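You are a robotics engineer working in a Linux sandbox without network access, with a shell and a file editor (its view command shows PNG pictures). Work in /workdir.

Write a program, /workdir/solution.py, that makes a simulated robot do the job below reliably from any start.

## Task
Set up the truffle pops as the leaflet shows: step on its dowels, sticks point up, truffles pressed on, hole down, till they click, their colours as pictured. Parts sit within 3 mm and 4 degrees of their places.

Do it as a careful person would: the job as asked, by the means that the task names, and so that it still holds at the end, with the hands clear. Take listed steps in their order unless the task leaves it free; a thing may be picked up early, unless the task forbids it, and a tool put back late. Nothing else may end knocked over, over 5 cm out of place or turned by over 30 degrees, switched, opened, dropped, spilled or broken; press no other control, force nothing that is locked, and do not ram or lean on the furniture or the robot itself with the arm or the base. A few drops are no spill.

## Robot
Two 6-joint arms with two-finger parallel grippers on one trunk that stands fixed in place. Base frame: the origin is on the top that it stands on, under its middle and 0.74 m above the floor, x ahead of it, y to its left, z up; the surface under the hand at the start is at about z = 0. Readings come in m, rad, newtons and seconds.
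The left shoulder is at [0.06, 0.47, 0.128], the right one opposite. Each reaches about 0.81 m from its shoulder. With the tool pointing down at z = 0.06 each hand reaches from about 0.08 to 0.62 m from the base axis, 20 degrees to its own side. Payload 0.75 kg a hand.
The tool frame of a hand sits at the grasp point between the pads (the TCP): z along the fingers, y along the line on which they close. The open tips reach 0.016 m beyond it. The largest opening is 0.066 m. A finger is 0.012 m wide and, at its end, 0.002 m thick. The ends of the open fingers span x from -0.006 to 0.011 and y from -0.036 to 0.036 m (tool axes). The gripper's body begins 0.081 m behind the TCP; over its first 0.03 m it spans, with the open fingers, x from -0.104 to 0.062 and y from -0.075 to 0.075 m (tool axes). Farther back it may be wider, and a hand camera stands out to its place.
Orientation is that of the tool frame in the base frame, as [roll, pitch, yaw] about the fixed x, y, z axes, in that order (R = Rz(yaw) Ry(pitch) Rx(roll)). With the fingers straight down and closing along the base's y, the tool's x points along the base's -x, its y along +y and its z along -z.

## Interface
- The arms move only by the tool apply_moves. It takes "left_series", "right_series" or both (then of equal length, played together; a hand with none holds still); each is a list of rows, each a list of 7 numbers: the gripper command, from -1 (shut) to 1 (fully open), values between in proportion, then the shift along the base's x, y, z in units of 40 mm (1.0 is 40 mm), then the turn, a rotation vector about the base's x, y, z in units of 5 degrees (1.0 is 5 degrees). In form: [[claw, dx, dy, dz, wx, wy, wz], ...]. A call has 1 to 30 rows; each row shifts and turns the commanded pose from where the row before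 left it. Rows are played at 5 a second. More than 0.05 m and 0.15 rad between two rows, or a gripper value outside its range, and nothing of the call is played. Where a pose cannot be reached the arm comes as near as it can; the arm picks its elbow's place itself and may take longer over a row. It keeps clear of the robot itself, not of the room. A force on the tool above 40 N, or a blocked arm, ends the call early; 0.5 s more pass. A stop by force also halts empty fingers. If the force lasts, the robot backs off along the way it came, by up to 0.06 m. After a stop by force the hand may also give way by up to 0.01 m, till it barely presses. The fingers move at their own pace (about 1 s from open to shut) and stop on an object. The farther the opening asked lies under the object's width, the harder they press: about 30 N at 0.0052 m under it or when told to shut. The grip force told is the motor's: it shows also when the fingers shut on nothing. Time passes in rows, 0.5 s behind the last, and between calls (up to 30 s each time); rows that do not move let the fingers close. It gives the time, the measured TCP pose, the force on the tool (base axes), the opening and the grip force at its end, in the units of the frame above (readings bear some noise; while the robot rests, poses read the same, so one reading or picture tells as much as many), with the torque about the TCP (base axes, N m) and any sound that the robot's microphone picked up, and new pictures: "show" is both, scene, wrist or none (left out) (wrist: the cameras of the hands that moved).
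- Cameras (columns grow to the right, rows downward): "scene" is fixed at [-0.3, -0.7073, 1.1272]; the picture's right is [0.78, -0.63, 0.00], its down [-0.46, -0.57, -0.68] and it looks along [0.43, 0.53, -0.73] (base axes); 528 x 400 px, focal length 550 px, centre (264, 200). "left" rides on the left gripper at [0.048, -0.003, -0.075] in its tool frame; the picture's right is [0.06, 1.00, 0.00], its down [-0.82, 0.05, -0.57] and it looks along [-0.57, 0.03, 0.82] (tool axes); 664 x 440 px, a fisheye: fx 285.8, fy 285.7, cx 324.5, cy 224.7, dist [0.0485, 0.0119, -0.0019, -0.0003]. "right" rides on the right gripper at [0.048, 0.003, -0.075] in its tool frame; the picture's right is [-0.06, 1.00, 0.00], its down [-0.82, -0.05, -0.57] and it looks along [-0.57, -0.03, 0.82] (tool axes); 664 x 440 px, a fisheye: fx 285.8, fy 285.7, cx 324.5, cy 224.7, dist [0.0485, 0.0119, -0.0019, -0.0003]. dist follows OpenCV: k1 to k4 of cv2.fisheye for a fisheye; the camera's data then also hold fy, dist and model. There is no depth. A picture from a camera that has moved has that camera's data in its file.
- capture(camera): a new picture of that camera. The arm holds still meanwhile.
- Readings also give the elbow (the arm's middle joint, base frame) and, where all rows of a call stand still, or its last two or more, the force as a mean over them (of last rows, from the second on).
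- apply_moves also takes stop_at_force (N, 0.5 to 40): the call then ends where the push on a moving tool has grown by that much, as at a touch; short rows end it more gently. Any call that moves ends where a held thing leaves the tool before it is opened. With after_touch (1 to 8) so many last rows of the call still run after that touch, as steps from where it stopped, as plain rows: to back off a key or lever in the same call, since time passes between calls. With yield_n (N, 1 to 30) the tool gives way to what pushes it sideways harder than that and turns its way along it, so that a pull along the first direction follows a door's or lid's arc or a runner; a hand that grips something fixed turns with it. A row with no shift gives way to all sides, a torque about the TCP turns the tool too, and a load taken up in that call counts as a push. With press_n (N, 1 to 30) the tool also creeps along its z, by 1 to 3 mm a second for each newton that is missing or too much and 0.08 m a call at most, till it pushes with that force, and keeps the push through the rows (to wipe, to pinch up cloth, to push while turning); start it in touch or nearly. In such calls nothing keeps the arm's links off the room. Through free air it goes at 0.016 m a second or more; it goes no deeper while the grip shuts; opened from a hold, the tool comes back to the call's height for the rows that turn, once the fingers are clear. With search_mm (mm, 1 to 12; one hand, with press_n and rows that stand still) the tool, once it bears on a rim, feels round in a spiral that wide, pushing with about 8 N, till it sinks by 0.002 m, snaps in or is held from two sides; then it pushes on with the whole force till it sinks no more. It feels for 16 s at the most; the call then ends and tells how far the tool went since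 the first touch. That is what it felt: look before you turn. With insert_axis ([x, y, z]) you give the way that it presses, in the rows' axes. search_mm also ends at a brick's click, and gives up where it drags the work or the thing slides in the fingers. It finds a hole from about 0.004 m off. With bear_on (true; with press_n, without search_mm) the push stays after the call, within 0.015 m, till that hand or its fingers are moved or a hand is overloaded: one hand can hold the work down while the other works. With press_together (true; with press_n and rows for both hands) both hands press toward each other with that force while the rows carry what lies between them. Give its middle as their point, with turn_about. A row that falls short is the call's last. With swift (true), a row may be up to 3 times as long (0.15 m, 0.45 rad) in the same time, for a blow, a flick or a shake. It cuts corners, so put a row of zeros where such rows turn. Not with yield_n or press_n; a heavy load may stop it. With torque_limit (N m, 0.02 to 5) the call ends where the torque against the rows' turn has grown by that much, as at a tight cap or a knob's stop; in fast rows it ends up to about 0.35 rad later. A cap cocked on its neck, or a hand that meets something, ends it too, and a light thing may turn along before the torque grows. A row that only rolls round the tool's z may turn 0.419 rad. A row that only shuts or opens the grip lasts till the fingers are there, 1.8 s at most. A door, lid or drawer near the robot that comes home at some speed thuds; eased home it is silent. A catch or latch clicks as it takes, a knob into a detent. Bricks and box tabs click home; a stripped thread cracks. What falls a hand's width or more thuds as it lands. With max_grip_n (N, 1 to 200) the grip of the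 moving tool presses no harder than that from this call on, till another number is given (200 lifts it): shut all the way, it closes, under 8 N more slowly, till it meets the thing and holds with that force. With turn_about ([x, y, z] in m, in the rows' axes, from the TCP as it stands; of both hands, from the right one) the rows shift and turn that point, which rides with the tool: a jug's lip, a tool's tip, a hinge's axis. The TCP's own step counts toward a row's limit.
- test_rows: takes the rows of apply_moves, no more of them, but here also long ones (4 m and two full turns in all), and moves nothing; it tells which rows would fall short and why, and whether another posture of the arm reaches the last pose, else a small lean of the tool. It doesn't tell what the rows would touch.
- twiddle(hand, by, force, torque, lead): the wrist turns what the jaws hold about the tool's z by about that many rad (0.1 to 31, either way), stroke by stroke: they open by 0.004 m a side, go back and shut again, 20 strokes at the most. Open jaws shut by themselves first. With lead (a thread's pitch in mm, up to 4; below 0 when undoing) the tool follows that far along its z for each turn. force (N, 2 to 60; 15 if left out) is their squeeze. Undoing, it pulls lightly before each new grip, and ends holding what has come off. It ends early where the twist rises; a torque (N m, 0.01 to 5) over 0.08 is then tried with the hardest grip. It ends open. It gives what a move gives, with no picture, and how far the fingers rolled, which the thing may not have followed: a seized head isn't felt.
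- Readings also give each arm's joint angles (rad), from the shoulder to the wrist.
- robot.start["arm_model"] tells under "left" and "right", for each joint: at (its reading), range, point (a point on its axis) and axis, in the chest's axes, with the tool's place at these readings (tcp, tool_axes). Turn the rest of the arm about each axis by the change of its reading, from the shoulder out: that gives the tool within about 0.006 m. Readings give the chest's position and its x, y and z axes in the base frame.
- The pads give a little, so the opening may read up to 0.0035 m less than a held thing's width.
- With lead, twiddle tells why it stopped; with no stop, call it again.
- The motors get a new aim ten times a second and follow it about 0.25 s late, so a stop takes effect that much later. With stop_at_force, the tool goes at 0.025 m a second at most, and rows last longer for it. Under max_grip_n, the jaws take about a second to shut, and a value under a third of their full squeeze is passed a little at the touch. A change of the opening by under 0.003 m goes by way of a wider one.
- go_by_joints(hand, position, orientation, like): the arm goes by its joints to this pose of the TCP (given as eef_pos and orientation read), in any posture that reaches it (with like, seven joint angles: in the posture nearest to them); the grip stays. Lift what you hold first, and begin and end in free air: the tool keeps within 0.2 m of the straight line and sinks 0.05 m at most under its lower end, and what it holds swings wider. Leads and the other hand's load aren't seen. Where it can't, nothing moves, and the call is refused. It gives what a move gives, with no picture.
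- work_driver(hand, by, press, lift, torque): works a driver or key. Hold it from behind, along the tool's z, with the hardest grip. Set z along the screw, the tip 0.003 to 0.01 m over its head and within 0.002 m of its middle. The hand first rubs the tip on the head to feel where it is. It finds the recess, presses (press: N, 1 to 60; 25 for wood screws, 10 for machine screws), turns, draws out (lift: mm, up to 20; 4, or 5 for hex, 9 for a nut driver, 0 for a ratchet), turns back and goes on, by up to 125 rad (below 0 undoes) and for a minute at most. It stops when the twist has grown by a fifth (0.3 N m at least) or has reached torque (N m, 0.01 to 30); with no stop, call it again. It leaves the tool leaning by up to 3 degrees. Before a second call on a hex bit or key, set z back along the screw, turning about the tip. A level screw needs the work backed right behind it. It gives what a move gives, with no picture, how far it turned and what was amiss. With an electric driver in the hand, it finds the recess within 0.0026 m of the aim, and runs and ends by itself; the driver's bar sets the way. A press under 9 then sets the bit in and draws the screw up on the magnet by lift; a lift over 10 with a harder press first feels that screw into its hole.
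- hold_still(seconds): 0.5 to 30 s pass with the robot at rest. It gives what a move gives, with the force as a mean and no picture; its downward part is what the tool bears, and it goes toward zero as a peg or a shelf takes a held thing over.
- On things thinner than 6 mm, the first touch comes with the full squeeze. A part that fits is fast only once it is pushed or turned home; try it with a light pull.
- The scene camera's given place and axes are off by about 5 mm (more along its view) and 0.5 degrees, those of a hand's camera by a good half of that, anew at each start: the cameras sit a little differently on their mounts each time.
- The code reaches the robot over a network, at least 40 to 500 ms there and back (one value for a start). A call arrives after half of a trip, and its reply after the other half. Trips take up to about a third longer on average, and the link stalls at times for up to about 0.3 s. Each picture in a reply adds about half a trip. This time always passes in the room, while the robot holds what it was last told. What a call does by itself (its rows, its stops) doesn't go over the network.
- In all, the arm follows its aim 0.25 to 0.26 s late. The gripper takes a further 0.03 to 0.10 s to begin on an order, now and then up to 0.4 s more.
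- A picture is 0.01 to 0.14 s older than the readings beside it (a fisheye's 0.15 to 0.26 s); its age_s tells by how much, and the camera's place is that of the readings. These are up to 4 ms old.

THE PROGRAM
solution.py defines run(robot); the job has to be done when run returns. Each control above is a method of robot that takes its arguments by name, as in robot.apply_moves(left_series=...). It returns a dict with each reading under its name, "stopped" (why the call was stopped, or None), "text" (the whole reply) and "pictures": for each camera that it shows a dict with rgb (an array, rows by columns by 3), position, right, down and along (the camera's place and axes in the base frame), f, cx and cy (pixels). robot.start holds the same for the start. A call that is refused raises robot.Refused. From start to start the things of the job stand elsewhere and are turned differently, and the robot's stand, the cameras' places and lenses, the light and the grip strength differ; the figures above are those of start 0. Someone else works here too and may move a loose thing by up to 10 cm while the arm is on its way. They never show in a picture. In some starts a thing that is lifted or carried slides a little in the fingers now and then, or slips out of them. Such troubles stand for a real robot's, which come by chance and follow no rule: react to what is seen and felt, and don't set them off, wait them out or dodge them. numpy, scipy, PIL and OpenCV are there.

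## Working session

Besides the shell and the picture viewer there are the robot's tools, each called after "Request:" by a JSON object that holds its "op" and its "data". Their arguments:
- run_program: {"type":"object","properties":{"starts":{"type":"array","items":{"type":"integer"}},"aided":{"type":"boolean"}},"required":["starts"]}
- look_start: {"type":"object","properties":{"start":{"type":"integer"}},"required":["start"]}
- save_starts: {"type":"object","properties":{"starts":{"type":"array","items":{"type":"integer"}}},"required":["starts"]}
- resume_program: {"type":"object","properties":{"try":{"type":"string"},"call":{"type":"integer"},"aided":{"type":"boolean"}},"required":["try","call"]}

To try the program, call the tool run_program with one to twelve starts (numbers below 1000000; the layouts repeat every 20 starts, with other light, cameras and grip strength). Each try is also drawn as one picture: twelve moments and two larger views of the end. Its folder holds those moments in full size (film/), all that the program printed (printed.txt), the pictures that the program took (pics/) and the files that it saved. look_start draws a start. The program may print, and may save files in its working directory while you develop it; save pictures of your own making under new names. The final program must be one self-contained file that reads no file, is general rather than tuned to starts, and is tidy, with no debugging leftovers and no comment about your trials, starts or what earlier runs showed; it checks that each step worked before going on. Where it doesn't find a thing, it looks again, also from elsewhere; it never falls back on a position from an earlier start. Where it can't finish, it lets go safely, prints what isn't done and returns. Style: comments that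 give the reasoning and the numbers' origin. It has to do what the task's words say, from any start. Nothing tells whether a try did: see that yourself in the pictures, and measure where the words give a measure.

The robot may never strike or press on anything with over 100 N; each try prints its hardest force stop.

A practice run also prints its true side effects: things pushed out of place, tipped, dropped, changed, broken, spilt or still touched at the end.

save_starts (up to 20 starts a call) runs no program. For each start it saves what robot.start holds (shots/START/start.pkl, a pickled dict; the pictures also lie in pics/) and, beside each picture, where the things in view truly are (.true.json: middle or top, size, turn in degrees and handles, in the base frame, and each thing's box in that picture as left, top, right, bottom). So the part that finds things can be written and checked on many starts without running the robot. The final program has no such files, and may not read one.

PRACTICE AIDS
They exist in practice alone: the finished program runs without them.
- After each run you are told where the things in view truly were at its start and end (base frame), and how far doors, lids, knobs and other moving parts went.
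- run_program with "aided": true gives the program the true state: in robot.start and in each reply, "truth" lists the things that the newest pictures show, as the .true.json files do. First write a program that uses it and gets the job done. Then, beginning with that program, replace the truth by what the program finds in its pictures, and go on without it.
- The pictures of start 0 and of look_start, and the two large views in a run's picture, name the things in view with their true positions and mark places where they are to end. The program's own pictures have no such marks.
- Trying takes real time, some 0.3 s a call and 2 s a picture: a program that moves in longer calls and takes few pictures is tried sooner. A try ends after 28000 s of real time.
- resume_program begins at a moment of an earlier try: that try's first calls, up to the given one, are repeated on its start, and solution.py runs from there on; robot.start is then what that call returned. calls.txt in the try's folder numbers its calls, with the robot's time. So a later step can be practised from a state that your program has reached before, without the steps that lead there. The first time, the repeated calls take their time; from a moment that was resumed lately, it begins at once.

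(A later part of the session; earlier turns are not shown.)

```bash
cd /workdir && cat src/30_view.py
```

```text
# ---------------------------------------------------------------------------
# Pictures
# ---------------------------------------------------------------------------


def sample(image, pixels):
    """Bilinear values of an image at (column, row) places."""
    if image.ndim == 3:
        return np.stack([sample(image[..., i], pixels) for i in range(3)], axis=-1)
    pixels = np.asarray(pixels)
    return ndimage.map_coordinates(image, [pixels[..., 1], pixels[..., 0]], order=1, mode="nearest")


class View:
    """One picture with its lens, and the edges and holes found in it."""

    def __init__(self, picture, cast=None):
        self.focal = np.array([picture["f"], picture.get("fy", picture["f"])])
        self.centre = np.array([picture["cx"], picture["cy"]])
        self.dist = picture.get("dist")
        axes = np.c_[picture["right"], picture["down"], picture["along"]]
        self.frame = pose(picture["position"], turn(turn_of(axes)))
        self.raw = np.asarray(picture["rgb"])
        self.size = np.array(self.raw.shape[1::-1])
        self.cast, self.white = self._balance(cast)
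        self.rgb = self.raw.astype(np.float32) / np.exp(self.cast)
        self.soft = cv2.GaussianBlur(self.rgb, (0, 0), 1.1)
        self.light = self.soft.mean(axis=2)
        red, green, blue = np.moveaxis(self.soft, 2, 0)
        # Colour differences are nil on board, tray, counter and their shadows. Being linear in
        # the pixel values, they keep an edge in place however blurred the picture is.
        self.shade = {"blue": (green + blue) / 2 - red, "wood": red - blue, "tan": green - blue,
                      "warm": red - (green + blue) / 2, "dark": -self.light}
        self._found = {}

    def _balance(self, cast):
        """The colour cast, unless known, and the level of white: board, counter and wall are grey."""
        pixels = cv2.blur(self.raw.astype(np.float32), (5, 5))[::4, ::4].reshape(-1, 3) + 1
        pixels = pixels[(pixels.min(axis=1) > 50) & (pixels.max(axis=1) < 250)]
        tint = np.log(pixels / pixels[:, 1:2])
        if cast is None:
            cast = np.zeros(3, np.float32)
            for spread in (0.25, 0.08, 0.08, 0.08):
                grey = np.abs(tint - cast).max(axis=1) < spread
                cast = np.median(tint[grey], axis=0) if grey.any() else cast
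        grey = np.abs(tint - cast).max(axis=1) < 0.08
        return cast, np.percentile(pixels[grey if grey.sum() > 500 else slice(None), 1], 85)

    def _bent(self, theta):
        return 1 + sum(k * theta ** (2 * i + 2) for i, k in enumerate(self.dist))

    def project(self, points):
        """Pixels of points that are given in the camera's frame."""
        points = np.asarray(points, float)
        if self.dist is None:
            return points[..., :2] / np.maximum(points[..., 2:], 1e-6) * self.focal + self.centre
        theta = np.arctan2(norm(points[..., :2], axis=-1), points[..., 2])[..., None]
        theta = np.minimum(theta, 1.5)
        return unit(points[..., :2]) * theta * self._bent(theta) * self.focal + self.centre

    def rays(self, pixels):
        """Unit rays of pixels, in the camera's frame."""
        flat = (np.asarray(pixels, float) - self.centre) / self.focal
        radius = norm(flat, axis=-1, keepdims=True)
        theta = np.arctan(radius)
        if self.dist is not None:
            for _ in range(8):
                theta = radius / self._bent(theta)
        return np.concatenate([unit(flat) * np.sin(theta), np.cos(theta)], axis=-1)

    def pixels(self, points):
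        """Pixels of points that are given in the base frame."""
        return self.project(carry(inv(self.frame), points))

    def shows(self, pixels, margin=3):
        inside = np.all((pixels >= margin) & (pixels < self.size - margin), axis=-1)
        return inside & (norm(pixels - self.centre, axis=-1) < 325 - margin)  # the fisheye's rim

    def tint(self, kind):
        """A colour difference as a share of the brightness."""
        if ("tint", kind) not in self._found:
            self._found["tint", kind] = self.shade[kind] / (self.light + 10)
        return self._found["tint", kind]

    def grey(self, pixels):
        """Whether these pixels lie well inside something pale and colourless, such as the board."""
        if "grey" not in self._found:
            colour = np.maximum(np.abs(self.tint("warm")), np.abs(self.tint("tan")))
            self._found["grey"] = cv2.erode(np.uint8((colour < 0.08) & (self.light > 0.36 * self.white)), np.ones((5, 5)))
        return self.shows(pixels) & (sample(self._found["grey"], pixels) > 0)

    def roughness(self):
        """How fast the brightness changes, as a share of white for each pixel."""
        return np.hypot(*np.gradient(self.light)) / self.white

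    def edges(self, kind):
        """Subpixel outline points of one kind of thing: their rays, and the way to its inside."""
        if kind not in self._found:
            slope = np.dstack([cv2.Sobel(self.shade[kind], -1, 1, 0),
                               cv2.Sobel(self.shade[kind], -1, 0, 1)]) / 8
            steep = np.hypot(slope[..., 0], slope[..., 1])
            rows, columns = np.nonzero(steep > (4.0 if kind == "dark" else 1.8))  # over the grain
            places, inward = np.c_[columns, rows].astype(float), unit(slope[rows, columns])
            before, here, after = (sample(steep, places + k * inward) for k in (-1, 0, 1))
            crest = (here > before) & (here >= after) & self.shows(places, 5)
            shift = 0.5 * (before - after) / np.minimum(before - 2 * here + after, -1e-6)
            places, inward = (places + inward * shift[:, None])[crest], inward[crest]
            inner, outer = places + 3 * inward, places - 4 * inward
            if kind == "dark":
                keep = sample(self.light, inner) < 0.4 * self.white
            else:
                # An edge against something black is a finger's outline, not the thing's.
                keep = sample(self.light, outer) > 0.25 * self.white
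                keep &= sample(self.tint(kind), inner) > 0.12
                outside = sample(self.tint(kind), outer)
                keep &= np.abs(outside) < 0.09 if kind == "blue" else outside < 0.16
            rays = self.rays(places[keep])
            self._found[kind] = rays, unit(self.rays((places + inward)[keep]) - rays)
        return self._found[kind]

    def holes(self):
        """Rays to the dark spots that have blue all round them."""
        if "holes" not in self._found:
            green = cv2.GaussianBlur(self.rgb[..., 1], (0, 0), 0.7)
            depth = 1 - green / (cv2.morphologyEx(green, cv2.MORPH_CLOSE, np.ones((45, 45))) + 1)
            _, _, boxes, middles = cv2.connectedComponentsWithStats((depth > 0.4).astype(np.uint8))
            spots = []
            for (left, top, width, height, area), middle in zip(boxes[1:], middles[1:]):
                half = np.array([width, height]) / 2
                ring = middle + circle(16) * (half + 4)
                if area < 4 or half.max() > 25 or not self.shows(ring, 1).all():
                    continue
                if sample(self.tint("blue"), ring).min() < 0.1 or sample(depth, ring).max() > 0.3:
                    continue
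                if sample(self.tint("blue"), middle + circle(16) * half).min() < -0.05:
                    continue  # the shaded side of a dowel
                rows, columns = np.mgrid[top - 3:top + height + 3, left - 3:left + width + 3]
                grid = np.c_[columns.ravel(), rows.ravel()]
                darkness = 1 - sample(green, grid) / np.median(sample(green, ring))
                weight = np.clip(darkness - 0.15, 1e-6, 0.25)
                spots.append(weight @ grid / weight.sum())
            self._found["holes"] = self.rays(np.reshape(spots, (-1, 2)))
        return self._found["holes"]


class Fit:
    """The pose of a shape before a camera, refined from a guess against edges and holes.

    `shape(eye)` gives the outline as seen from `eye` in the shape's own frame: a dict from kind
    of edge to line segments, and the middles of its holes. `spread` is the guess's covariance.
    """

    EDGE_WEIGHT = 0.5   # per pixel: neighbouring edge points err alike, so each counts little
    HOLE_WEIGHT = 2.5

    def __init__(self, view, shape, guess, spread, reach):
        self.view, self.guess = view, guess
        prior = inv(spread)
        self.change = np.zeros(6)
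        gates = [reach]
        while gates[-1] > 1.5:
            gates.append(max(1.5, gates[-1] * 0.65))
        for gate in gates + [1.5]:
            misses, weight = self._match(shape, gate)
            for _ in range(2):
                miss = misses(self.change)
                slope = np.stack([misses(self.change + d) - miss for d in np.eye(6) * 1e-6], 1) * 1e6
                trust = (weight * 1.5 / gate) ** 2 / (1 + (miss / (0.4 * gate)) ** 2)
                stiffness = prior + slope.T @ (slope * trust[:, None])
                self.change -= np.linalg.solve(stiffness, prior @ self.change + slope.T @ (trust * miss))
        self.pose = guess @ nudge(self.change)
        self.spread = inv(stiffness)
        self.surprise = float(np.sqrt(self.change @ prior @ self.change))

    def _match(self, shape, gate):
        """Pair what is seen with the shape's nearest parts, up to `gate` pixels away."""
        focal = self.view.focal[0]
        frame = self.guess @ nudge(self.change)
        outlines, holes = shape(inv(frame)[:3, 3])
        lines = []
        for kind, segments in outlines.items():
            rays, inward = self.view.edges(kind)
            start, end = np.moveaxis(unit(carry(frame, segments)), 1, 0)
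            normals = unit(np.cross(start, end))
            alongside = (rays @ np.cross(normals, start).T > 0.006) & (rays @ np.cross(end, normals).T > 0.006)
            gap = np.where(alongside & (inward @ normals.T > 0.9), np.abs(rays @ normals.T) * focal, np.inf)
            near = gap.min(axis=1) < gate
            lines.append((rays[near], segments, gap.argmin(axis=1)[near]))
        spots = self.view.holes() if len(holes) else np.zeros((0, 3))
        holes = np.reshape(holes, (-1, 3))[:len(spots) and None]
        if len(spots):
            gap = norm(unit(carry(frame, holes))[:, None] - spots, axis=2) * focal
            nearest = gap.argmin(axis=1)
            near = (gap.min(axis=1) < gate + 1) & (gap.argmin(axis=0)[nearest] == np.arange(len(holes)))
            holes, spots = holes[near], spots[nearest[near]]
        self.support = np.concatenate([np.bincount(which, minlength=len(s)) for _, s, which in lines])
        self.edge_count, self.hole_count = int(self.support.sum()), len(holes)

        def misses(change):
            moved = self.guess @ nudge(change)
            parts = []
            for rays, segments, which in lines:
                ends = carry(moved, segments)
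                parts.append(np.sum(rays * unit(np.cross(ends[:, 0], ends[:, 1]))[which], axis=1))
            return np.concatenate(parts + [(unit(carry(moved, holes)) - spots).ravel()]) * focal

        return misses, np.repeat([self.EDGE_WEIGHT, self.HOLE_WEIGHT], [self.edge_count, 3 * len(holes)])


def facing(segments, eye, inside):
    """Order each segment's ends so that the point `inside` lies on its normal's side."""
    segments = np.array(segments, float)
    wrong = np.cross(segments[:, 0] - eye, segments[:, 1] - eye) @ (inside - eye) < 0
    segments[wrong] = segments[wrong, ::-1]
    return segments


def block_outline(size, eye, top=(0, 0, 0)):
    """The edges of a block between a face that is seen and one that isn't."""
    bounds = np.array([[-0.5, -0.5, -1], [0.5, 0.5, 0]]) * size + top
    seen = [eye < bounds[0], eye > bounds[1]]
    segments = []
    for axis, side_b, side_c in itertools.product(range(3), (0, 1), (0, 1)):
        b, c = (axis + 1) % 3, (axis + 2) % 3
        if seen[side_b][b] != seen[side_c][c]:
            ends = bounds.copy()
            ends[:, b], ends[:, c] = bounds[side_b, b], bounds[side_c, c]
            segments.append(ends)
    return facing(segments or [bounds], eye, bounds.mean(axis=0))


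def rod_outline(start, end, radius, eye):
    """The two long edges of a round rod."""
    ends = np.array([start, end])
    side = radius * unit(np.cross(ends[1] - ends[0], eye - ends[0]))
    return facing([ends + side, ends - side], eye, ends.mean(axis=0))
```

```bash
cd /workdir && cat src/40_shapes.py
```

```text
# ---------------------------------------------------------------------------
# The parts. Sizes are those of the kit, measured with the hand cameras. A block's frame lies
# in the middle of its top, x along its length.
# ---------------------------------------------------------------------------

BOARD_Z = 0.014                          # top of the white board on the counter
SIZE = {"stand": np.array([0.220, 0.110, 0.022]),
        "step": np.array([0.220, 0.044, 0.030]),
        "holder": np.array([0.162, 0.0825, 0.030])}
TOP_Z = {"stand": 0.040, "step": 0.044, "holder": 0.044}
COLOUR = {"stand": "blue", "step": "blue", "holder": "wood"}
COLUMNS = (-0.081, -0.027, 0.027, 0.081)  # the stick holes of both rows
DOWELS = (-0.054, 0.054)
ROW_Y = 0.029                            # dowels on the +y side, the lower holes opposite
DOWEL_HEIGHT = 0.014
STEP_SEAT = pose([0, ROW_Y, SIZE["step"][2]])
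MOUTH = 0.0008                           # a hole looks dark from under its chamfer on
STICK_LENGTH, STICK_RADIUS, POINT_RADIUS = 0.100, 0.0025, 0.001
DEPTH = {"stand": 0.018, "holder": 0.024}  # of their holes
TRUFFLE_RADIUS = 0.0163
THROAT_RADIUS = 0.0140                   # its hole looks dark from this near its middle on
# The eight places in the stand's frame, as the leaflet reads: the step's row, then the lower.
PLACES = np.array([[x, ROW_Y, SIZE["step"][2]] for x in COLUMNS] + [[x, -ROW_Y, 0] for x in COLUMNS])
SLOTS = np.array([[x, y, 0] for y in (-0.025, 0.025) for x in (-0.063, -0.021, 0.021, 0.063)])
HOLES = {"stand": PLACES, "holder": SLOTS}
STEP_HOLES = np.array([[x, 0, -MOUTH] for x in COLUMNS + DOWELS])


def step_shape(eye):
    return {"blue": block_outline(SIZE["step"], eye)}, STEP_HOLES


def stand_shape(step_on, step_above, filled):
    def shape(eye):
        outline = block_outline(SIZE["stand"], eye)
        holes = [PLACES[i] - UP * MOUTH for i in range(0 if step_on else 4, 8) if i not in filled]
        if step_on:
            outline = np.concatenate([outline, block_outline(SIZE["step"], eye, STEP_SEAT[:3, 3])])
            holes += list(carry(STEP_SEAT, STEP_HOLES[4:]))
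        elif step_above:  # the step's own edge would be taken for the one that it hides
            outline = outline[outline[:, :, 1].min(axis=1) < 0]
        return {"blue": outline}, holes
    return shape


def holder_shape(filled):
    def shape(eye):
        sticks = [rod_outline(SLOTS[i] + UP * 0.005, SLOTS[i] + UP * 0.068, STICK_RADIUS, eye) for i in filled]
        return {"wood": np.concatenate([block_outline(SIZE["holder"], eye)] + sticks)}, []
    return shape


def fingers_shape(opening):
    """Three edges of each finger: its end, its far inner edge and its near outer edge."""
    corners = np.array([[4.8, 0, 16], [-4.8, 0, 16], [-25.2, 5.6, -40], [4.85, 1.55, 16], [12.95, 19.6, -25]])

    def shape(eye):
        fingers = [(corners / 1000 + Y * opening / 2) * [1, side, 1] for side in (-1, 1)]
        edges = [facing(f[[[0, 1], [1, 2], [3, 4]]], eye, f.mean(axis=0)) for f in fingers]
        return {"dark": np.concatenate(edges)}, []
    return shape


def find_block(view, name, taken=None):
    """Where a block of this size and colour best fits the picture, to about a centimetre.

    The picture is laid out on the plane of the block's top, and a rectangle that wants the
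    colour inside and none round it is tried at each place and turn. `taken` is the stand's pose
    when the step, which has the same colour, is sought. Gives the pose, or None.
    """
    cell = 0.005
    x, y = np.meshgrid(np.arange(-0.02, 0.64, cell), np.arange(-0.6, 0.6, cell), indexing="ij")
    points = np.dstack([x, y, np.full_like(x, TOP_Z[name] - 0.008)])
    pixels = view.pixels(points)
    coloured = sample(view.tint(COLOUR[name]), pixels) > (0.13 if COLOUR[name] == "blue" else 0.4)
    grey = sample(view.light, pixels) > 0.3 * view.white  # the black robot hides: no vote
    votes = np.where(coloured, 1.0, -1.0 * grey) * view.shows(pixels)
    if taken is not None:
        on_stand = np.abs(carry(inv(taken), points)[..., :2]) < SIZE["stand"][:2] / 2 + 0.01
        votes[on_stand.all(axis=2)] = -1
    u, v = np.mgrid[-28:29, -28:29] * cell
    best, found = 0.35, None
    for yaw in np.arange(0, 180, 4) * DEG:
        beyond = np.maximum(np.abs(u * np.cos(yaw) + v * np.sin(yaw)) - SIZE[name][0] / 2,
                            np.abs(v * np.cos(yaw) - u * np.sin(yaw)) - SIZE[name][1] / 2)
        inside, around = 1.0 * (beyond < 0), 1.0 * ((beyond > 0.005) & (beyond < 0.025))
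        score = cv2.filter2D(votes, -1, inside) - 0.5 * cv2.filter2D(np.maximum(votes, 0), -1, around)
        score = cv2.GaussianBlur(score, (0, 0), 1) / inside.sum()
        if score.max() > best:
            best, at = score.max(), np.unravel_index(score.argmax(), score.shape)
            found = pose([x[at], y[at], TOP_Z[name]], turn(UP * yaw))
    return found


def stick_match(view, frame, feet, ways, buried=0.0, shaded=False):
    """The contrast, up to 1, at the sides, the point and the foot of sticks that are tried out.

    Feet and directions are given in `frame`, which itself is given in the camera's. Between the
    fingers the point is `shaded`, and shows by its darkness more than by its colour.
    """
    feet, ways = carry(frame, feet), ways @ frame[:3, :3].T
    side = unit(np.cross(ways, feet))
    tips, near = feet + ways * STICK_LENGTH, np.cross(ways, side)
    colour = view.tint("tan")
    at_point = colour - 0.5 * np.log(view.light + 5) if shaded else colour

    def contrast(image, points, outward):
        step = outward * norm(points, axis=-1, keepdims=True) * 1.3 / view.focal[0]
        inner, outer = (sample(image, view.project(points + k * step)) for k in (-1, 1))
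        return np.tanh((inner - outer) / 0.3) * view.shows(view.project(points))

    def flanks(image, lengths):
        radii = np.interp(lengths, [0.092, STICK_LENGTH], [STICK_RADIUS, POINT_RADIUS])[:, None]
        axis = feet[:, None] + ways[:, None] * lengths[:, None]
        return sum(contrast(image, axis + radii * s[:, None], s[:, None]).mean(axis=1) for s in (side, -side)) / 2

    # From above, the point's far rim and the foot's near rim end the outline.
    point = np.minimum(contrast(at_point, tips - near * POINT_RADIUS, unit(np.cross(tips, side))),
                       flanks(at_point, np.array([0.095, 0.097, 0.099])))
    foot = contrast(colour, feet + near * STICK_RADIUS, unit(np.cross(side, feet)))
    return flanks(colour, np.linspace(buried + 0.005, 0.090, 11)), point, foot


class Stick:
    """A stick's pose fitted near a guess (camera frame; origin at the foot, z to the point).

    It may have slid along itself, and swung about the place `pivot` above its foot. `ranges`
    are those of grid: the lean toward x and y, and the slide.
    """

    def __init__(self, view, guess, pivot, ranges, buried=0.0, shaded=False):
        tried = grid(*ranges)
        ways = unit(np.c_[tried[:, :2], np.ones(len(tried))])
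        feet = UP * pivot + ways * (tried[:, 2:] - pivot)
        sides, point, foot = stick_match(view, guess, feet, ways, buried, shaded)
        oddness = norm(tried / [0.1, 0.1, 0.01], axis=1)
        best = np.argmax(sides + 0.4 * point + (0 if buried else 0.4 * foot) - 0.04 * oddness)
        self.pose = guess @ pose(feet[best], turn_between(UP, ways[best]))
        self.sides, self.point, self.foot = sides[best], point[best], foot[best]


def flavour_of(rgb):
    """Name a colour by where its green lies between its red and blue, whatever the light."""
    red, green, blue = rgb
    hue = (red - green) / max(red - blue, 1.0)
    return "almond" if hue < 0.56 else "cocoa" if hue < 1.02 else "raspberry"


class Ball:
    """A truffle's outline fitted near a guess (camera frame): its middle, cover and flavour."""

    def __init__(self, view, guess, reach):
        rays, inward = view.edges("warm")
        way, radius = unit(guess), np.arcsin(min(0.9, TRUFFLE_RADIUS / norm(guess)))
        near = angle(rays, way) < radius + 2 * reach / view.focal[0]
        rays, inward = rays[near], inward[near]
        self.middle, self.cover, self.flavour = guess, 0.0, None
        for gate in np.geomspace(reach, 0.8 + 5 * radius, 7) / view.focal[0]:
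            toward = unit(way - rays * (rays @ way)[:, None])
            miss = angle(rays, way) - radius
            good = (np.abs(miss) < gate) & (np.sum(toward * inward, axis=1) > 0.85)
            if good.sum() < 10:
                return
            slope = np.c_[toward, -np.ones(len(rays))][good]
            change = np.linalg.solve(slope.T @ slope + np.diag([0.1, 0.1, 0.1, 2.0])
                                     + 1e3 * np.outer(np.r_[way, 0], np.r_[way, 0]), -slope.T @ miss[good])
            way, radius = unit(way + change[:3]), max(radius + change[3], 0.005)
        self.middle = way * TRUFFLE_RADIUS / np.sin(radius)
        self.cover = len(np.unique(np.floor(heading(toward[good].T) / (15 * DEG)))) / 24
        disc = np.concatenate([circle(12) * share for share in (0.25, 0.5, 0.7)])
        disc = view.project(way) + disc * radius * view.focal
        warm = sample(view.tint("warm"), disc) > 0.15
        if warm.mean() > 0.6:
            self.flavour = flavour_of(np.median(sample(view.soft, disc)[warm], axis=0))

    def hole(self, view):
        """The way that its hole faces, in the camera's frame, or None if it isn't on this side.

        A hole is about half as bright as all of a ring round it. The almond's flecks are
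        lighter, and a finger in front of the truffle would darken the ring too.
        """
        red = cv2.GaussianBlur(view.rgb[..., 0], (0, 0), 0.0007 * view.focal[0] / norm(self.middle))
        flat = grid((0.9, 45), (0.9, 45))
        flat = flat[norm(flat, axis=1) < 0.9]
        ways = np.c_[flat, -np.sqrt(1 - np.sum(flat ** 2, axis=1))] @ turn_between(UP, self.middle).T
        across = unit(np.cross(ways, X))

        def ring(radius, opening):
            rim = circle(12) @ np.stack([across, np.cross(ways, across)], axis=1)
            points = ways[:, None] * np.cos(opening * DEG) + rim * np.sin(opening * DEG)
            return sample(red, view.project(self.middle + radius * points))

        core, around = ring(THROAT_RADIUS, 6).mean(axis=1), ring(0.0148, 24)
        share = (core + 2) / (around.min(axis=1) + 2)
        best = share.argmin()
        self.darkness = share[best]  #DEV
        if share[best] > 0.72:
            return None
        weight = np.maximum(0.6 * core[best] + 0.4 * around[best].min() - core, 0)
        return unit((weight * (angle(ways, ways[best]) < 20 * DEG)) @ ways)


class Skin:
    """The flecks on the near side of a held truffle, which tell how it turns in the fingers."""

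    CELLS = 45  # to a radius: about the picture's own grain

    def __init__(self, view, middle):
        self.axes = turn_between(UP, middle)
        flat = grid((1, self.CELLS), (1, self.CELLS)).reshape(2 * self.CELLS + 1, -1, 2)
        self.ways = np.dstack([flat, -np.sqrt(np.maximum(1 - np.sum(flat ** 2, axis=2), 0))])
        pixels = view.project(middle + TRUFFLE_RADIUS * self.ways @ self.axes.T)
        inside = 1.0 * (norm(flat, axis=2) < 0.86)
        light = np.log(sample(view.rgb[..., :2].sum(axis=2), pixels) + 10) * inside

        def blurred(image, by):
            return cv2.GaussianBlur(image, (0, 0), by) / (cv2.GaussianBlur(inside, (0, 0), by) + 1e-6) * inside

        flecks = blurred(light, 1.1) - blurred(light, 3.5)  # without the grain and the shading
        self.flecks = np.tanh(flecks / (4 * np.median(np.abs(flecks[inside > 0]))))

    def turn_to(self, later):
        """The rotation in the camera's frame that gives the later skin, or None if none does."""
        near = self.ways[..., 2] < -0.6
        best = np.eye(3)
        for half, count, spacing in ((36, 12, 13), (3, 6, 3)):
            ways, flecks = self.ways[near][::spacing], self.flecks[near][::spacing]
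            tried = Rotation.from_rotvec(grid((half, count), (half, count), (half, count // 2)) * DEG).as_matrix() @ best
            cells = np.rint((tried[:, :2] @ ways.T + 1) * self.CELLS).astype(int)
            seen = later.flecks[cells[:, 0], cells[:, 1]]
            match = unit(seen) @ unit(flecks)
            best = tried[match.argmax()]
        self.match = match.max()  #DEV
        return later.axes @ best @ self.axes.T if match.max() > 0.45 else None


def find_truffles(view, height=0.027):
    """The truffles lying in a picture, as (middle in the base frame, Ball)."""
    rays, inward = view.edges("warm")
    eye, axes = view.frame[:3, 3], view.frame[:3, :3]
    ways = rays
    for _ in range(2):  # each edge point votes for a middle one radius inward
        distance = (eye[2] - height) / np.maximum(-ways @ axes[2], 0.05)
        ways = unit(rays + inward * (TRUFFLE_RADIUS / distance)[:, None])
    votes = (ways * distance[:, None])[distance < 0.55]
    found = []
    while len(votes):
        tree = KDTree(votes)
        rim = 2 * np.pi * TRUFFLE_RADIUS * view.focal[0] / norm(votes, axis=1)
        share = tree.query_ball_point(votes, 0.005, return_length=True) / rim
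        if share.max() < 0.25:
            break
        guess = votes[share.argmax()]
        votes = votes[norm(votes - guess, axis=1) > 0.015]
        ball = Ball(view, guess, 5)
        middle = carry(view.frame, ball.middle)
        # Its size tells its distance: a printed one or a dowel would hang in the air or be buried.
        if ball.flavour and ball.cover > 0.45 and abs(middle[2] - height) < 0.018 + 0.07 * eye[2]:
            way = unit(middle - eye)
            found.append((eye + way * (height - eye[2]) / way[2], ball))
    return found


def read_leaflet(view):
    """The eight flavours in the panel FROM ABOVE and the panel's middle, or None.

    That panel is the one blue patch that encloses eight coloured discs. It shows the step's
    row on top, so its left to right is the stand's x.
    """
    blue = (view.tint("blue") > 0.09).astype(np.uint8)
    for outline in cv2.findContours(blue, cv2.RETR_EXTERNAL, cv2.CHAIN_APPROX_SIMPLE)[0]:
        hull = cv2.convexHull(outline)
        area = cv2.contourArea(hull)
        if area < 600:
            continue
        panel = cv2.fillConvexPoly(np.zeros_like(blue), hull, 1)
        _, labels, boxes, middles = cv2.connectedComponentsWithStats(panel * (view.tint("warm") > 0.1))
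        discs = np.array([i for i in range(1, len(boxes)) if boxes[i, cv2.CC_STAT_AREA] > area / 120])
        if len(discs) != 8:
            continue
        rays = view.rays(middles[discs]) @ view.frame[:3, :3].T
        left, high = rays[:, 1] / rays[:, 0], rays[:, 2] / rays[:, 0]
        order = np.concatenate([row[np.argsort(-left[row])] for row in np.argsort(-high).reshape(2, 4)])
        seen = np.c_[left, high][order]
        mapping = cv2.findHomography(seen, PLACES[:, :2].copy())[0]
        if mapping is None or np.abs(cv2.perspectiveTransform(seen[None], mapping) - PLACES[:, :2]).max() > 0.004:
            continue
        core = circle(8) * np.sqrt(area) * 0.03
        ahead = 0.067 / (seen[::4, 0] - seen[3::4, 0]).mean()  # a printed row is 67 mm long
        return ([flavour_of(sample(view.soft, middles[i] + core).mean(axis=0)) for i in discs[order]],
                view.frame[:3, 3] + ahead * np.r_[1, seen.mean(axis=0)])
    return None
```

```bash
cd /workdir && cat src/50_arm.py src/60_room.py
```

```text
# ---------------------------------------------------------------------------
# What is known: the arms' errors and the blocks' poses, in one Kalman filter
# ---------------------------------------------------------------------------

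HANDS = ("left", "right")


class Belief:
    """Each picture of a block corrects both the block's pose and the arm that took it.

    The hands lie up to 6 degrees from their readings. That is put down to an offset of each
    joint, sag under gravity, an offset of the tool, play in the gears and the reading's noise.
    """

    OFFSET, SAG, TOOL, PLAY, NOISE = (slice(6 * i, 6 * i + 6) for i in range(5))
    ARM_SPREAD = np.r_[np.array([1, 1, 1, 2.5, 1.5, 2.5]) * DEG,
                       [1e-6, 0.015, 0.015, 0.015, 0.02, 1e-6],
                       [0.001] * 3, [0.4 * DEG] * 3,
                       np.array([0.1, 0.08, 0.1, 0.4, 0.4, 0.25]) * DEG,
                       [0.0003] * 3, [0.08 * DEG] * 3]
    PAD_X = 0.0029  # the middle of the pads, which is the tool's origin here, from the given TCP

    def __init__(self, chains):
        self.chains = chains
        self.part = {hand: slice(30 * i, 30 * i + 30) for i, hand in enumerate(HANDS)}
        self.part.update({name: slice(60 + 6 * i, 66 + 6 * i) for i, name in enumerate(SIZE)})
        self.spread = np.diag(np.r_[self.ARM_SPREAD, self.ARM_SPREAD, np.ones(18)] ** 2)
        self.errors = {hand: np.zeros(30) for hand in HANDS}
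        for errors in self.errors.values():
            errors[self.TOOL][0] = self.PAD_X
        self.blocks = {}

    def _joint_errors(self, hand, joints):
        errors, lever = self.errors[hand], self.chains[hand].forward(joints)[1][2]
        return errors[self.OFFSET] + errors[self.PLAY] - errors[self.SAG] * lever

    def tool(self, hand, joints):
        """Where the tool truly is at these joint readings."""
        flange = self.chains[hand].forward(joints + self._joint_errors(hand, joints))[0]
        return flange @ nudge(self.errors[hand][self.TOOL] + self.errors[hand][self.NOISE])

    def joints(self, hand, tool):
        """The motors' angles at which the tool truly has this pose."""
        joints = self.chains[hand].joints(tool @ inv(nudge(self.errors[hand][self.TOOL])))
        return joints - self._joint_errors(hand, joints)

    def moved(self, hand, way):
        """The play is new after some 10 cm of travel, the noise at every reading."""
        keep = np.ones(len(self.spread))
        mine = keep[self.part[hand]]
        mine[self.PLAY], mine[self.NOISE] = np.exp(-(way + 0.002) / 0.1), 0
        self.errors[hand] *= mine
        self.spread *= np.outer(keep, keep)
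        self.spread[self.part[hand], self.part[hand]] += np.diag((1 - mine ** 2) * self.ARM_SPREAD ** 2)

    def place(self, name, frame):
        """Begin anew with a block that was found roughly; it lies about level."""
        part = self.part[name]
        self.blocks[name] = frame
        self.spread[part, :] = self.spread[:, part] = 0
        self.spread[part, part] = np.diag(np.square([0.012, 0.012, 0.001, 0.8 * DEG, 0.8 * DEG, 5 * DEG]))

    def touched(self, name, times=1.0):
        """The block may have slid a little, or rocked on the board's edge."""
        part = self.part[name]
        self.spread[part, part] += np.diag(np.square(times * np.r_[0.001, 0.001, 0.0004, 0.8 * DEG, 0.5 * DEG, 0.5 * DEG]))

    def fit(self, arm, view, name, shape):
        """Fit a block to the arm's newest picture; nothing is learnt from it yet."""
        block, tool = self.blocks[name], arm.tool
        jacobian = self.chains[arm.hand].forward(arm.joints)[1]
        own_axes = np.kron(np.eye(2), tool[:3, :3])
        lever = np.eye(6)
        lever[:3, 3:] = np.cross(block[:3, 3] - tool[:3, 3], np.eye(3))
        effect = np.zeros((6, len(self.spread)))
        effect[:, self.part[name]] = np.eye(6)
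        effect[:, self.part[arm.hand]] = -np.kron(np.eye(2), block[:3, :3].T) @ lever @ np.hstack(
            [jacobian, -jacobian * jacobian[2], own_axes, jacobian, own_axes])
        spread = effect @ self.spread @ effect.T
        guess = inv(view.frame) @ block
        doubt = np.sqrt(np.diag(spread)[:3].max() + 0.01 * np.diag(spread)[3:].max())
        fit = Fit(view, shape, guess, spread, min(45, 6 + 3 * doubt * view.focal[0] / norm(guess[:3, 3])))
        fit.gain, fit.learnt = self.spread @ effect.T @ inv(spread), spread - fit.spread
        return fit

    def learn(self, fit):
        change = fit.gain @ fit.change
        self.spread -= fit.gain @ fit.learnt @ fit.gain.T
        self.spread = (self.spread + self.spread.T) / 2
        for hand in HANDS:
            self.errors[hand] += change[self.part[hand]]
        for name in self.blocks:
            self.blocks[name] = self.blocks[name] @ nudge(change[self.part[name]])


# ---------------------------------------------------------------------------
# Moving an arm
# ---------------------------------------------------------------------------

WIDEST = 0.066


class Setback(Exception):
    """A step didn't work out; the job lets go safely, looks again and tries anew."""


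def between(start, end, share, hand_length=0.2):
    """A pose on the way from one to another. The wrist goes straight, so it stays in reach."""
    axes = turn(share * turn_of(end[:3, :3] @ start[:3, :3].T)) @ start[:3, :3]
    wrists = [frame[:3, 3] - hand_length * frame[:3, 2] for frame in (start, end)]
    return pose(wrists[0] + share * (wrists[1] - wrists[0]) + hand_length * axes[:, 2], axes)


def path_through(frames, pace):
    """Poses at most `pace` and 0.11 rad apart, from behind the first frame to the last."""
    path = []
    for start, end in zip(frames, frames[1:]):
        change = nudge_of(inv(start) @ end)
        count = int(np.ceil(max(norm(change[:3]) / pace, norm(change[3:]) / 0.11, 1e-9)))
        path += [between(start, end, (i + 1) / count) for i in range(count)]
    return path


class Arm:
    """One arm with its gripper and camera. All its poses are true ones, not readings."""

    # A joint stays put till its command is this far ahead (friction over stiffness), in rad.
    SLACK = np.array([5.0, 8.5, 7.5, 2.0, 2.0, 1.5]) / 1000
    PLAY = np.array([4.0, 0, 0, 10, 8, 4]) / 1000  # a motor turns this far before its link follows

    def __init__(self, robot, hand, belief):
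        self.robot, self.hand, self.belief = robot, hand, belief
        self.chain, self.side = belief.chains[hand], 1 if hand == "left" else -1
        self.grip, self.view = 1.0, View(robot.start["pictures"][hand])
        self.cast = self.view.cast
        self._take(robot.start)
        self.command, self.load, self.clicks = self.reading, None, 0
        # The given mount is some millimetres off; find_mount mends that.
        self.mount = pose(-X * belief.PAD_X) @ inv(self.reading) @ self.view.frame

    def _take(self, reply):
        def read(name):
            return np.array(reply[f"{self.hand}_{name}"], float)
        self.reading = pose(read("eef_pos"), Rotation.from_euler("xyz", read("orientation")).as_matrix())
        self.joints = self.chain.joints(self.reading)
        self.opening = float(read("opening"))
        self.force = read("contact_force")  #DEV

    @property
    def tool(self):
        return self.belief.tool(self.hand, self.joints)

    @property
    def camera(self):
        return self.tool @ self.mount

    def look(self):
        """A picture, with fresh readings since a resting arm still creeps a little."""
        self._play([[self.grip] + [0.0] * 6], look=True)
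        return self.view

    def find_mount(self, view):
        """Fit the camera's place on the hand to the open fingers' outline."""
        doubt = np.diag(np.square([0.004] * 3 + [0.3 * DEG] * 3))
        fit = Fit(view, fingers_shape(self.opening), inv(self.mount), doubt, 35)
        found = fit.support[[1, 2, 4, 5]].min() > 60
        if found:
            self.mount = inv(fit.pose)
        return found

    def _play(self, rows, look=False):
        """Play rows in calls of 30. A stop of any kind is a setback."""
        for first in range(0, len(rows), 30):
            show = "wrist" if look and first + 30 >= len(rows) else "none"
            reply = self.robot.apply_moves(**{f"{self.hand}_series": rows[first:first + 30]}, show=show)
            before = self.reading
            self._take(reply)
            way = nudge_of(inv(before) @ self.reading)
            self.belief.moved(self.hand, norm(way[:3]) + 0.2 * norm(way[3:]))
            sounds = " ".join(line for line in reply["text"].splitlines() if line.startswith("heard"))
            self.clicks += "snap" in sounds or "click" in sounds
            if reply["stopped"] or "out of reach" in reply["text"]:
                self.command = self.reading  # the robot has put its command about there
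                raise Setback(reply["stopped"] or f"the {self.hand} arm fell short")
        if look:
            self.view = View(reply["pictures"][self.hand], self.cast)
            self.view.frame = self.camera

    def _send(self, joint_path, look=False):
        """Command a series of joint angles."""
        frames = [self.command] + [self.chain.forward(joints)[0] for joints in joint_path]
        frames = frames[:1] + path_through(frames, 0.045)
        self.command = frames[-1]
        self._play([[self.grip, *((b[:3, 3] - a[:3, 3]) / 0.04).tolist(),
                     *(turn_of(b[:3, :3] @ a[:3, :3].T) / (5 * DEG)).tolist()]
                    for a, b in zip(frames, frames[1:])], look)

    def go(self, *waypoints, pace=0.035, look=False, free=True):
        """Move through poses and come to rest at the last, `pace` m a row.

        Each joint's command leads by its slack; the last row takes the lead away, or the arm
        would creep on. Where a move through `free` air ends tells where the robot's command
        lies, which no reading gives.
        """
        path = path_through([self.tool, *waypoints], pace)
        joints = np.array([self.belief.joints(self.hand, frame) for frame in [self.tool] + path])
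        led = joints[1:] + self.SLACK * np.clip(np.diff(joints, axis=0) * len(path) / 0.002, -1, 1)
        self._send([*led, led[-1], joints[-1]], look)
        if free:
            far_off = norm(self.reading[:3, 3] - self.command[:3, 3]) > 0.004
            self.command = between(self.command, self.reading, 0.8 if far_off else 0.4)

    def come_down(self, target, trust):
        """Reach a pose from a little above it, each joint always from the same side, and look.

        Friction and play then err alike every time, so the next go can make up for this one's
        miss; since moves also scatter by 0.5 mm, it makes up for the share `trust` of it.
        """
        joints = np.array([self.belief.joints(self.hand, raised(target, h)) for h in (0.009, 0.006, 0.003, 0)])
        side = np.where(joints[-1] - joints[0] > -0.001, 1, -1)
        back, lead = joints[0] - side * (self.PLAY + 2 * self.SLACK), side * self.SLACK
        self._send([back, back, joints[0], *(joints[1:] + lead)], look=True)
        self.command = self.chain.forward(joints[-1] + lead + trust * (self.joints - joints[-1]))[0]

    def sink(self, depth, look=True):
        """Go on straight down. The joints keep their lead, so the hand doesn't stray sideways."""
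        rows = int(np.ceil(depth / 0.003))
        self.command = raised(self.command, -depth)
        self._play([[self.grip, 0.0, 0.0, float(-depth / rows / 0.04), 0.0, 0.0, 0.0]] * rows, look)

    def ease(self):
        """Take the load off without moving."""
        self._send([self.joints])

    def set_grip(self, opening, look=False):
        self.grip = float(np.clip(2 * opening / WIDEST - 1, -1, 1))
        if look or abs(opening - self.opening) > 0.001:
            self._play([[self.grip] + [0.0] * 6] * 2, look)

# ---------------------------------------------------------------------------
# Keeping clear of things
# ---------------------------------------------------------------------------


def hand_boxes(opening):
    """The hand as boxes (lowest and highest corner) in the tool's frame.

    Measured in side views from the other hand: wedge-shaped fingers, their carriages, the rail,
    the small camera, the large housing opposite it, and the wrist.
    """
    depth = np.array([16, 8, 0, -10, -20, -30, -40, -57]) / 1000
    width = np.array([7.5, 10.5, 14, 18, 22, 26, 31]) / 1000
    thickness = np.array([5, 8.5, 13, 17.5, 21.5, 25, 28]) / 1000
    boxes = []
    for side in (-1, 1):
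        for near, far, x, y in [*zip(depth, depth[1:], width, thickness), (-0.057, -0.081, 0.022, 0.030)]:
            across = sorted([side * opening / 2, side * (opening / 2 + y)])
            boxes.append([[-x, across[0], far], [x, across[1], near]])
    boxes += [[[-0.038, -0.077, -0.115], [0.028, 0.077, -0.081]],
              [[0.028, -0.012, -0.096], [0.064, 0.012, -0.070]],
              [[-0.115, -0.026, -0.160], [-0.038, 0.026, -0.103]],
              [[-0.040, -0.040, -0.230], [0.040, 0.040, -0.115]]]
    return np.array(boxes)


def beads(points, radius):
    """Obstacles are balls: rows of x, y, z and radius."""
    points = np.reshape(points, (-1, 3))
    return np.c_[points, np.full(len(points), radius)]


def block_beads(frame, size):
    steps = [np.linspace(-s / 2, s / 2, int(s / 0.011) + 2) for s in size[:2]]
    return beads(carry(frame, [[x, y, 0] for x in steps[0] for y in steps[1]]), 0.001)


def stick_beads(foot):
    return beads(carry(foot, np.outer(np.linspace(0.002, STICK_LENGTH - 0.002, 13), UP)), STICK_RADIUS)


def lowest(tool, boxes):
    """The height of the lowest corner of boxes that ride on the tool."""
    return tool[2, 3] + (boxes * tool[2, :3]).min(axis=1).sum(axis=1).min()


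def clearance(tool, boxes, obstacles):
    """The least gap between boxes that ride on the tool and the obstacles, up to 3 cm."""
    local = carry(inv(tool), obstacles[:, :3])
    near = np.all((local > boxes[:, 0].min(axis=0) - 0.045) & (local < boxes[:, 1].max(axis=0) + 0.045), axis=1)
    outside = np.maximum(boxes[:, 0] - local[near, None], local[near, None] - boxes[:, 1])
    gaps = norm(np.maximum(outside, 0), axis=2) + np.minimum(outside.max(axis=2), 0) - obstacles[near, 3:]
    return gaps.min(initial=0.03)


class Load:
    """What a hand holds: a step, stick or truffle, and its pose in the tool's frame.

    A truffle's frame lies in its middle, with the hole along -z.
    """

    # The height in its frame at which it is gripped, and how far out on the fingers that lies.
    GRIP = {"step": (-0.008, 0.0), "stick": (0.078, 0.005), "truffle": (0.0, 0.0035)}
    OPENING = {"step": 0.055, "stick": 0.019, "truffle": 0.045}  # some 6 mm to spare on each side
    WIDTH = {"step": (0.038, 0.047), "stick": (0.0015, 0.007), "truffle": (0.026, 0.035)}  # as it reads

    def __init__(self, kind, frame, flavour=None):
        self.kind, self.frame, self.flavour = kind, frame, flavour

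    @classmethod
    def hold(cls, kind, lean):
        """The pose in the tool's frame of an upright thing that is taken `lean` degrees aslant."""
        height, depth = cls.GRIP[kind]
        return pose(UP * depth) @ inv(pose(UP * height, tool_axes(0, lean * DEG)))

    def fills(self, opening):
        return self.WIDTH[self.kind][0] < opening < self.WIDTH[self.kind][1]

    def boxes(self):
        points, half = {"step": (grid((0.1, 4), (0.008, 1), (0, 0)) - UP * 0.015, 0.015),
                        "stick": (grid((0, 0), (0, 0), (0.047, 5)) + UP * 0.05, 0.004),
                        "truffle": (np.zeros((1, 3)), 0.014)}[self.kind]
        return carry(self.frame, points)[:, None] + [[-half], [half]]
```

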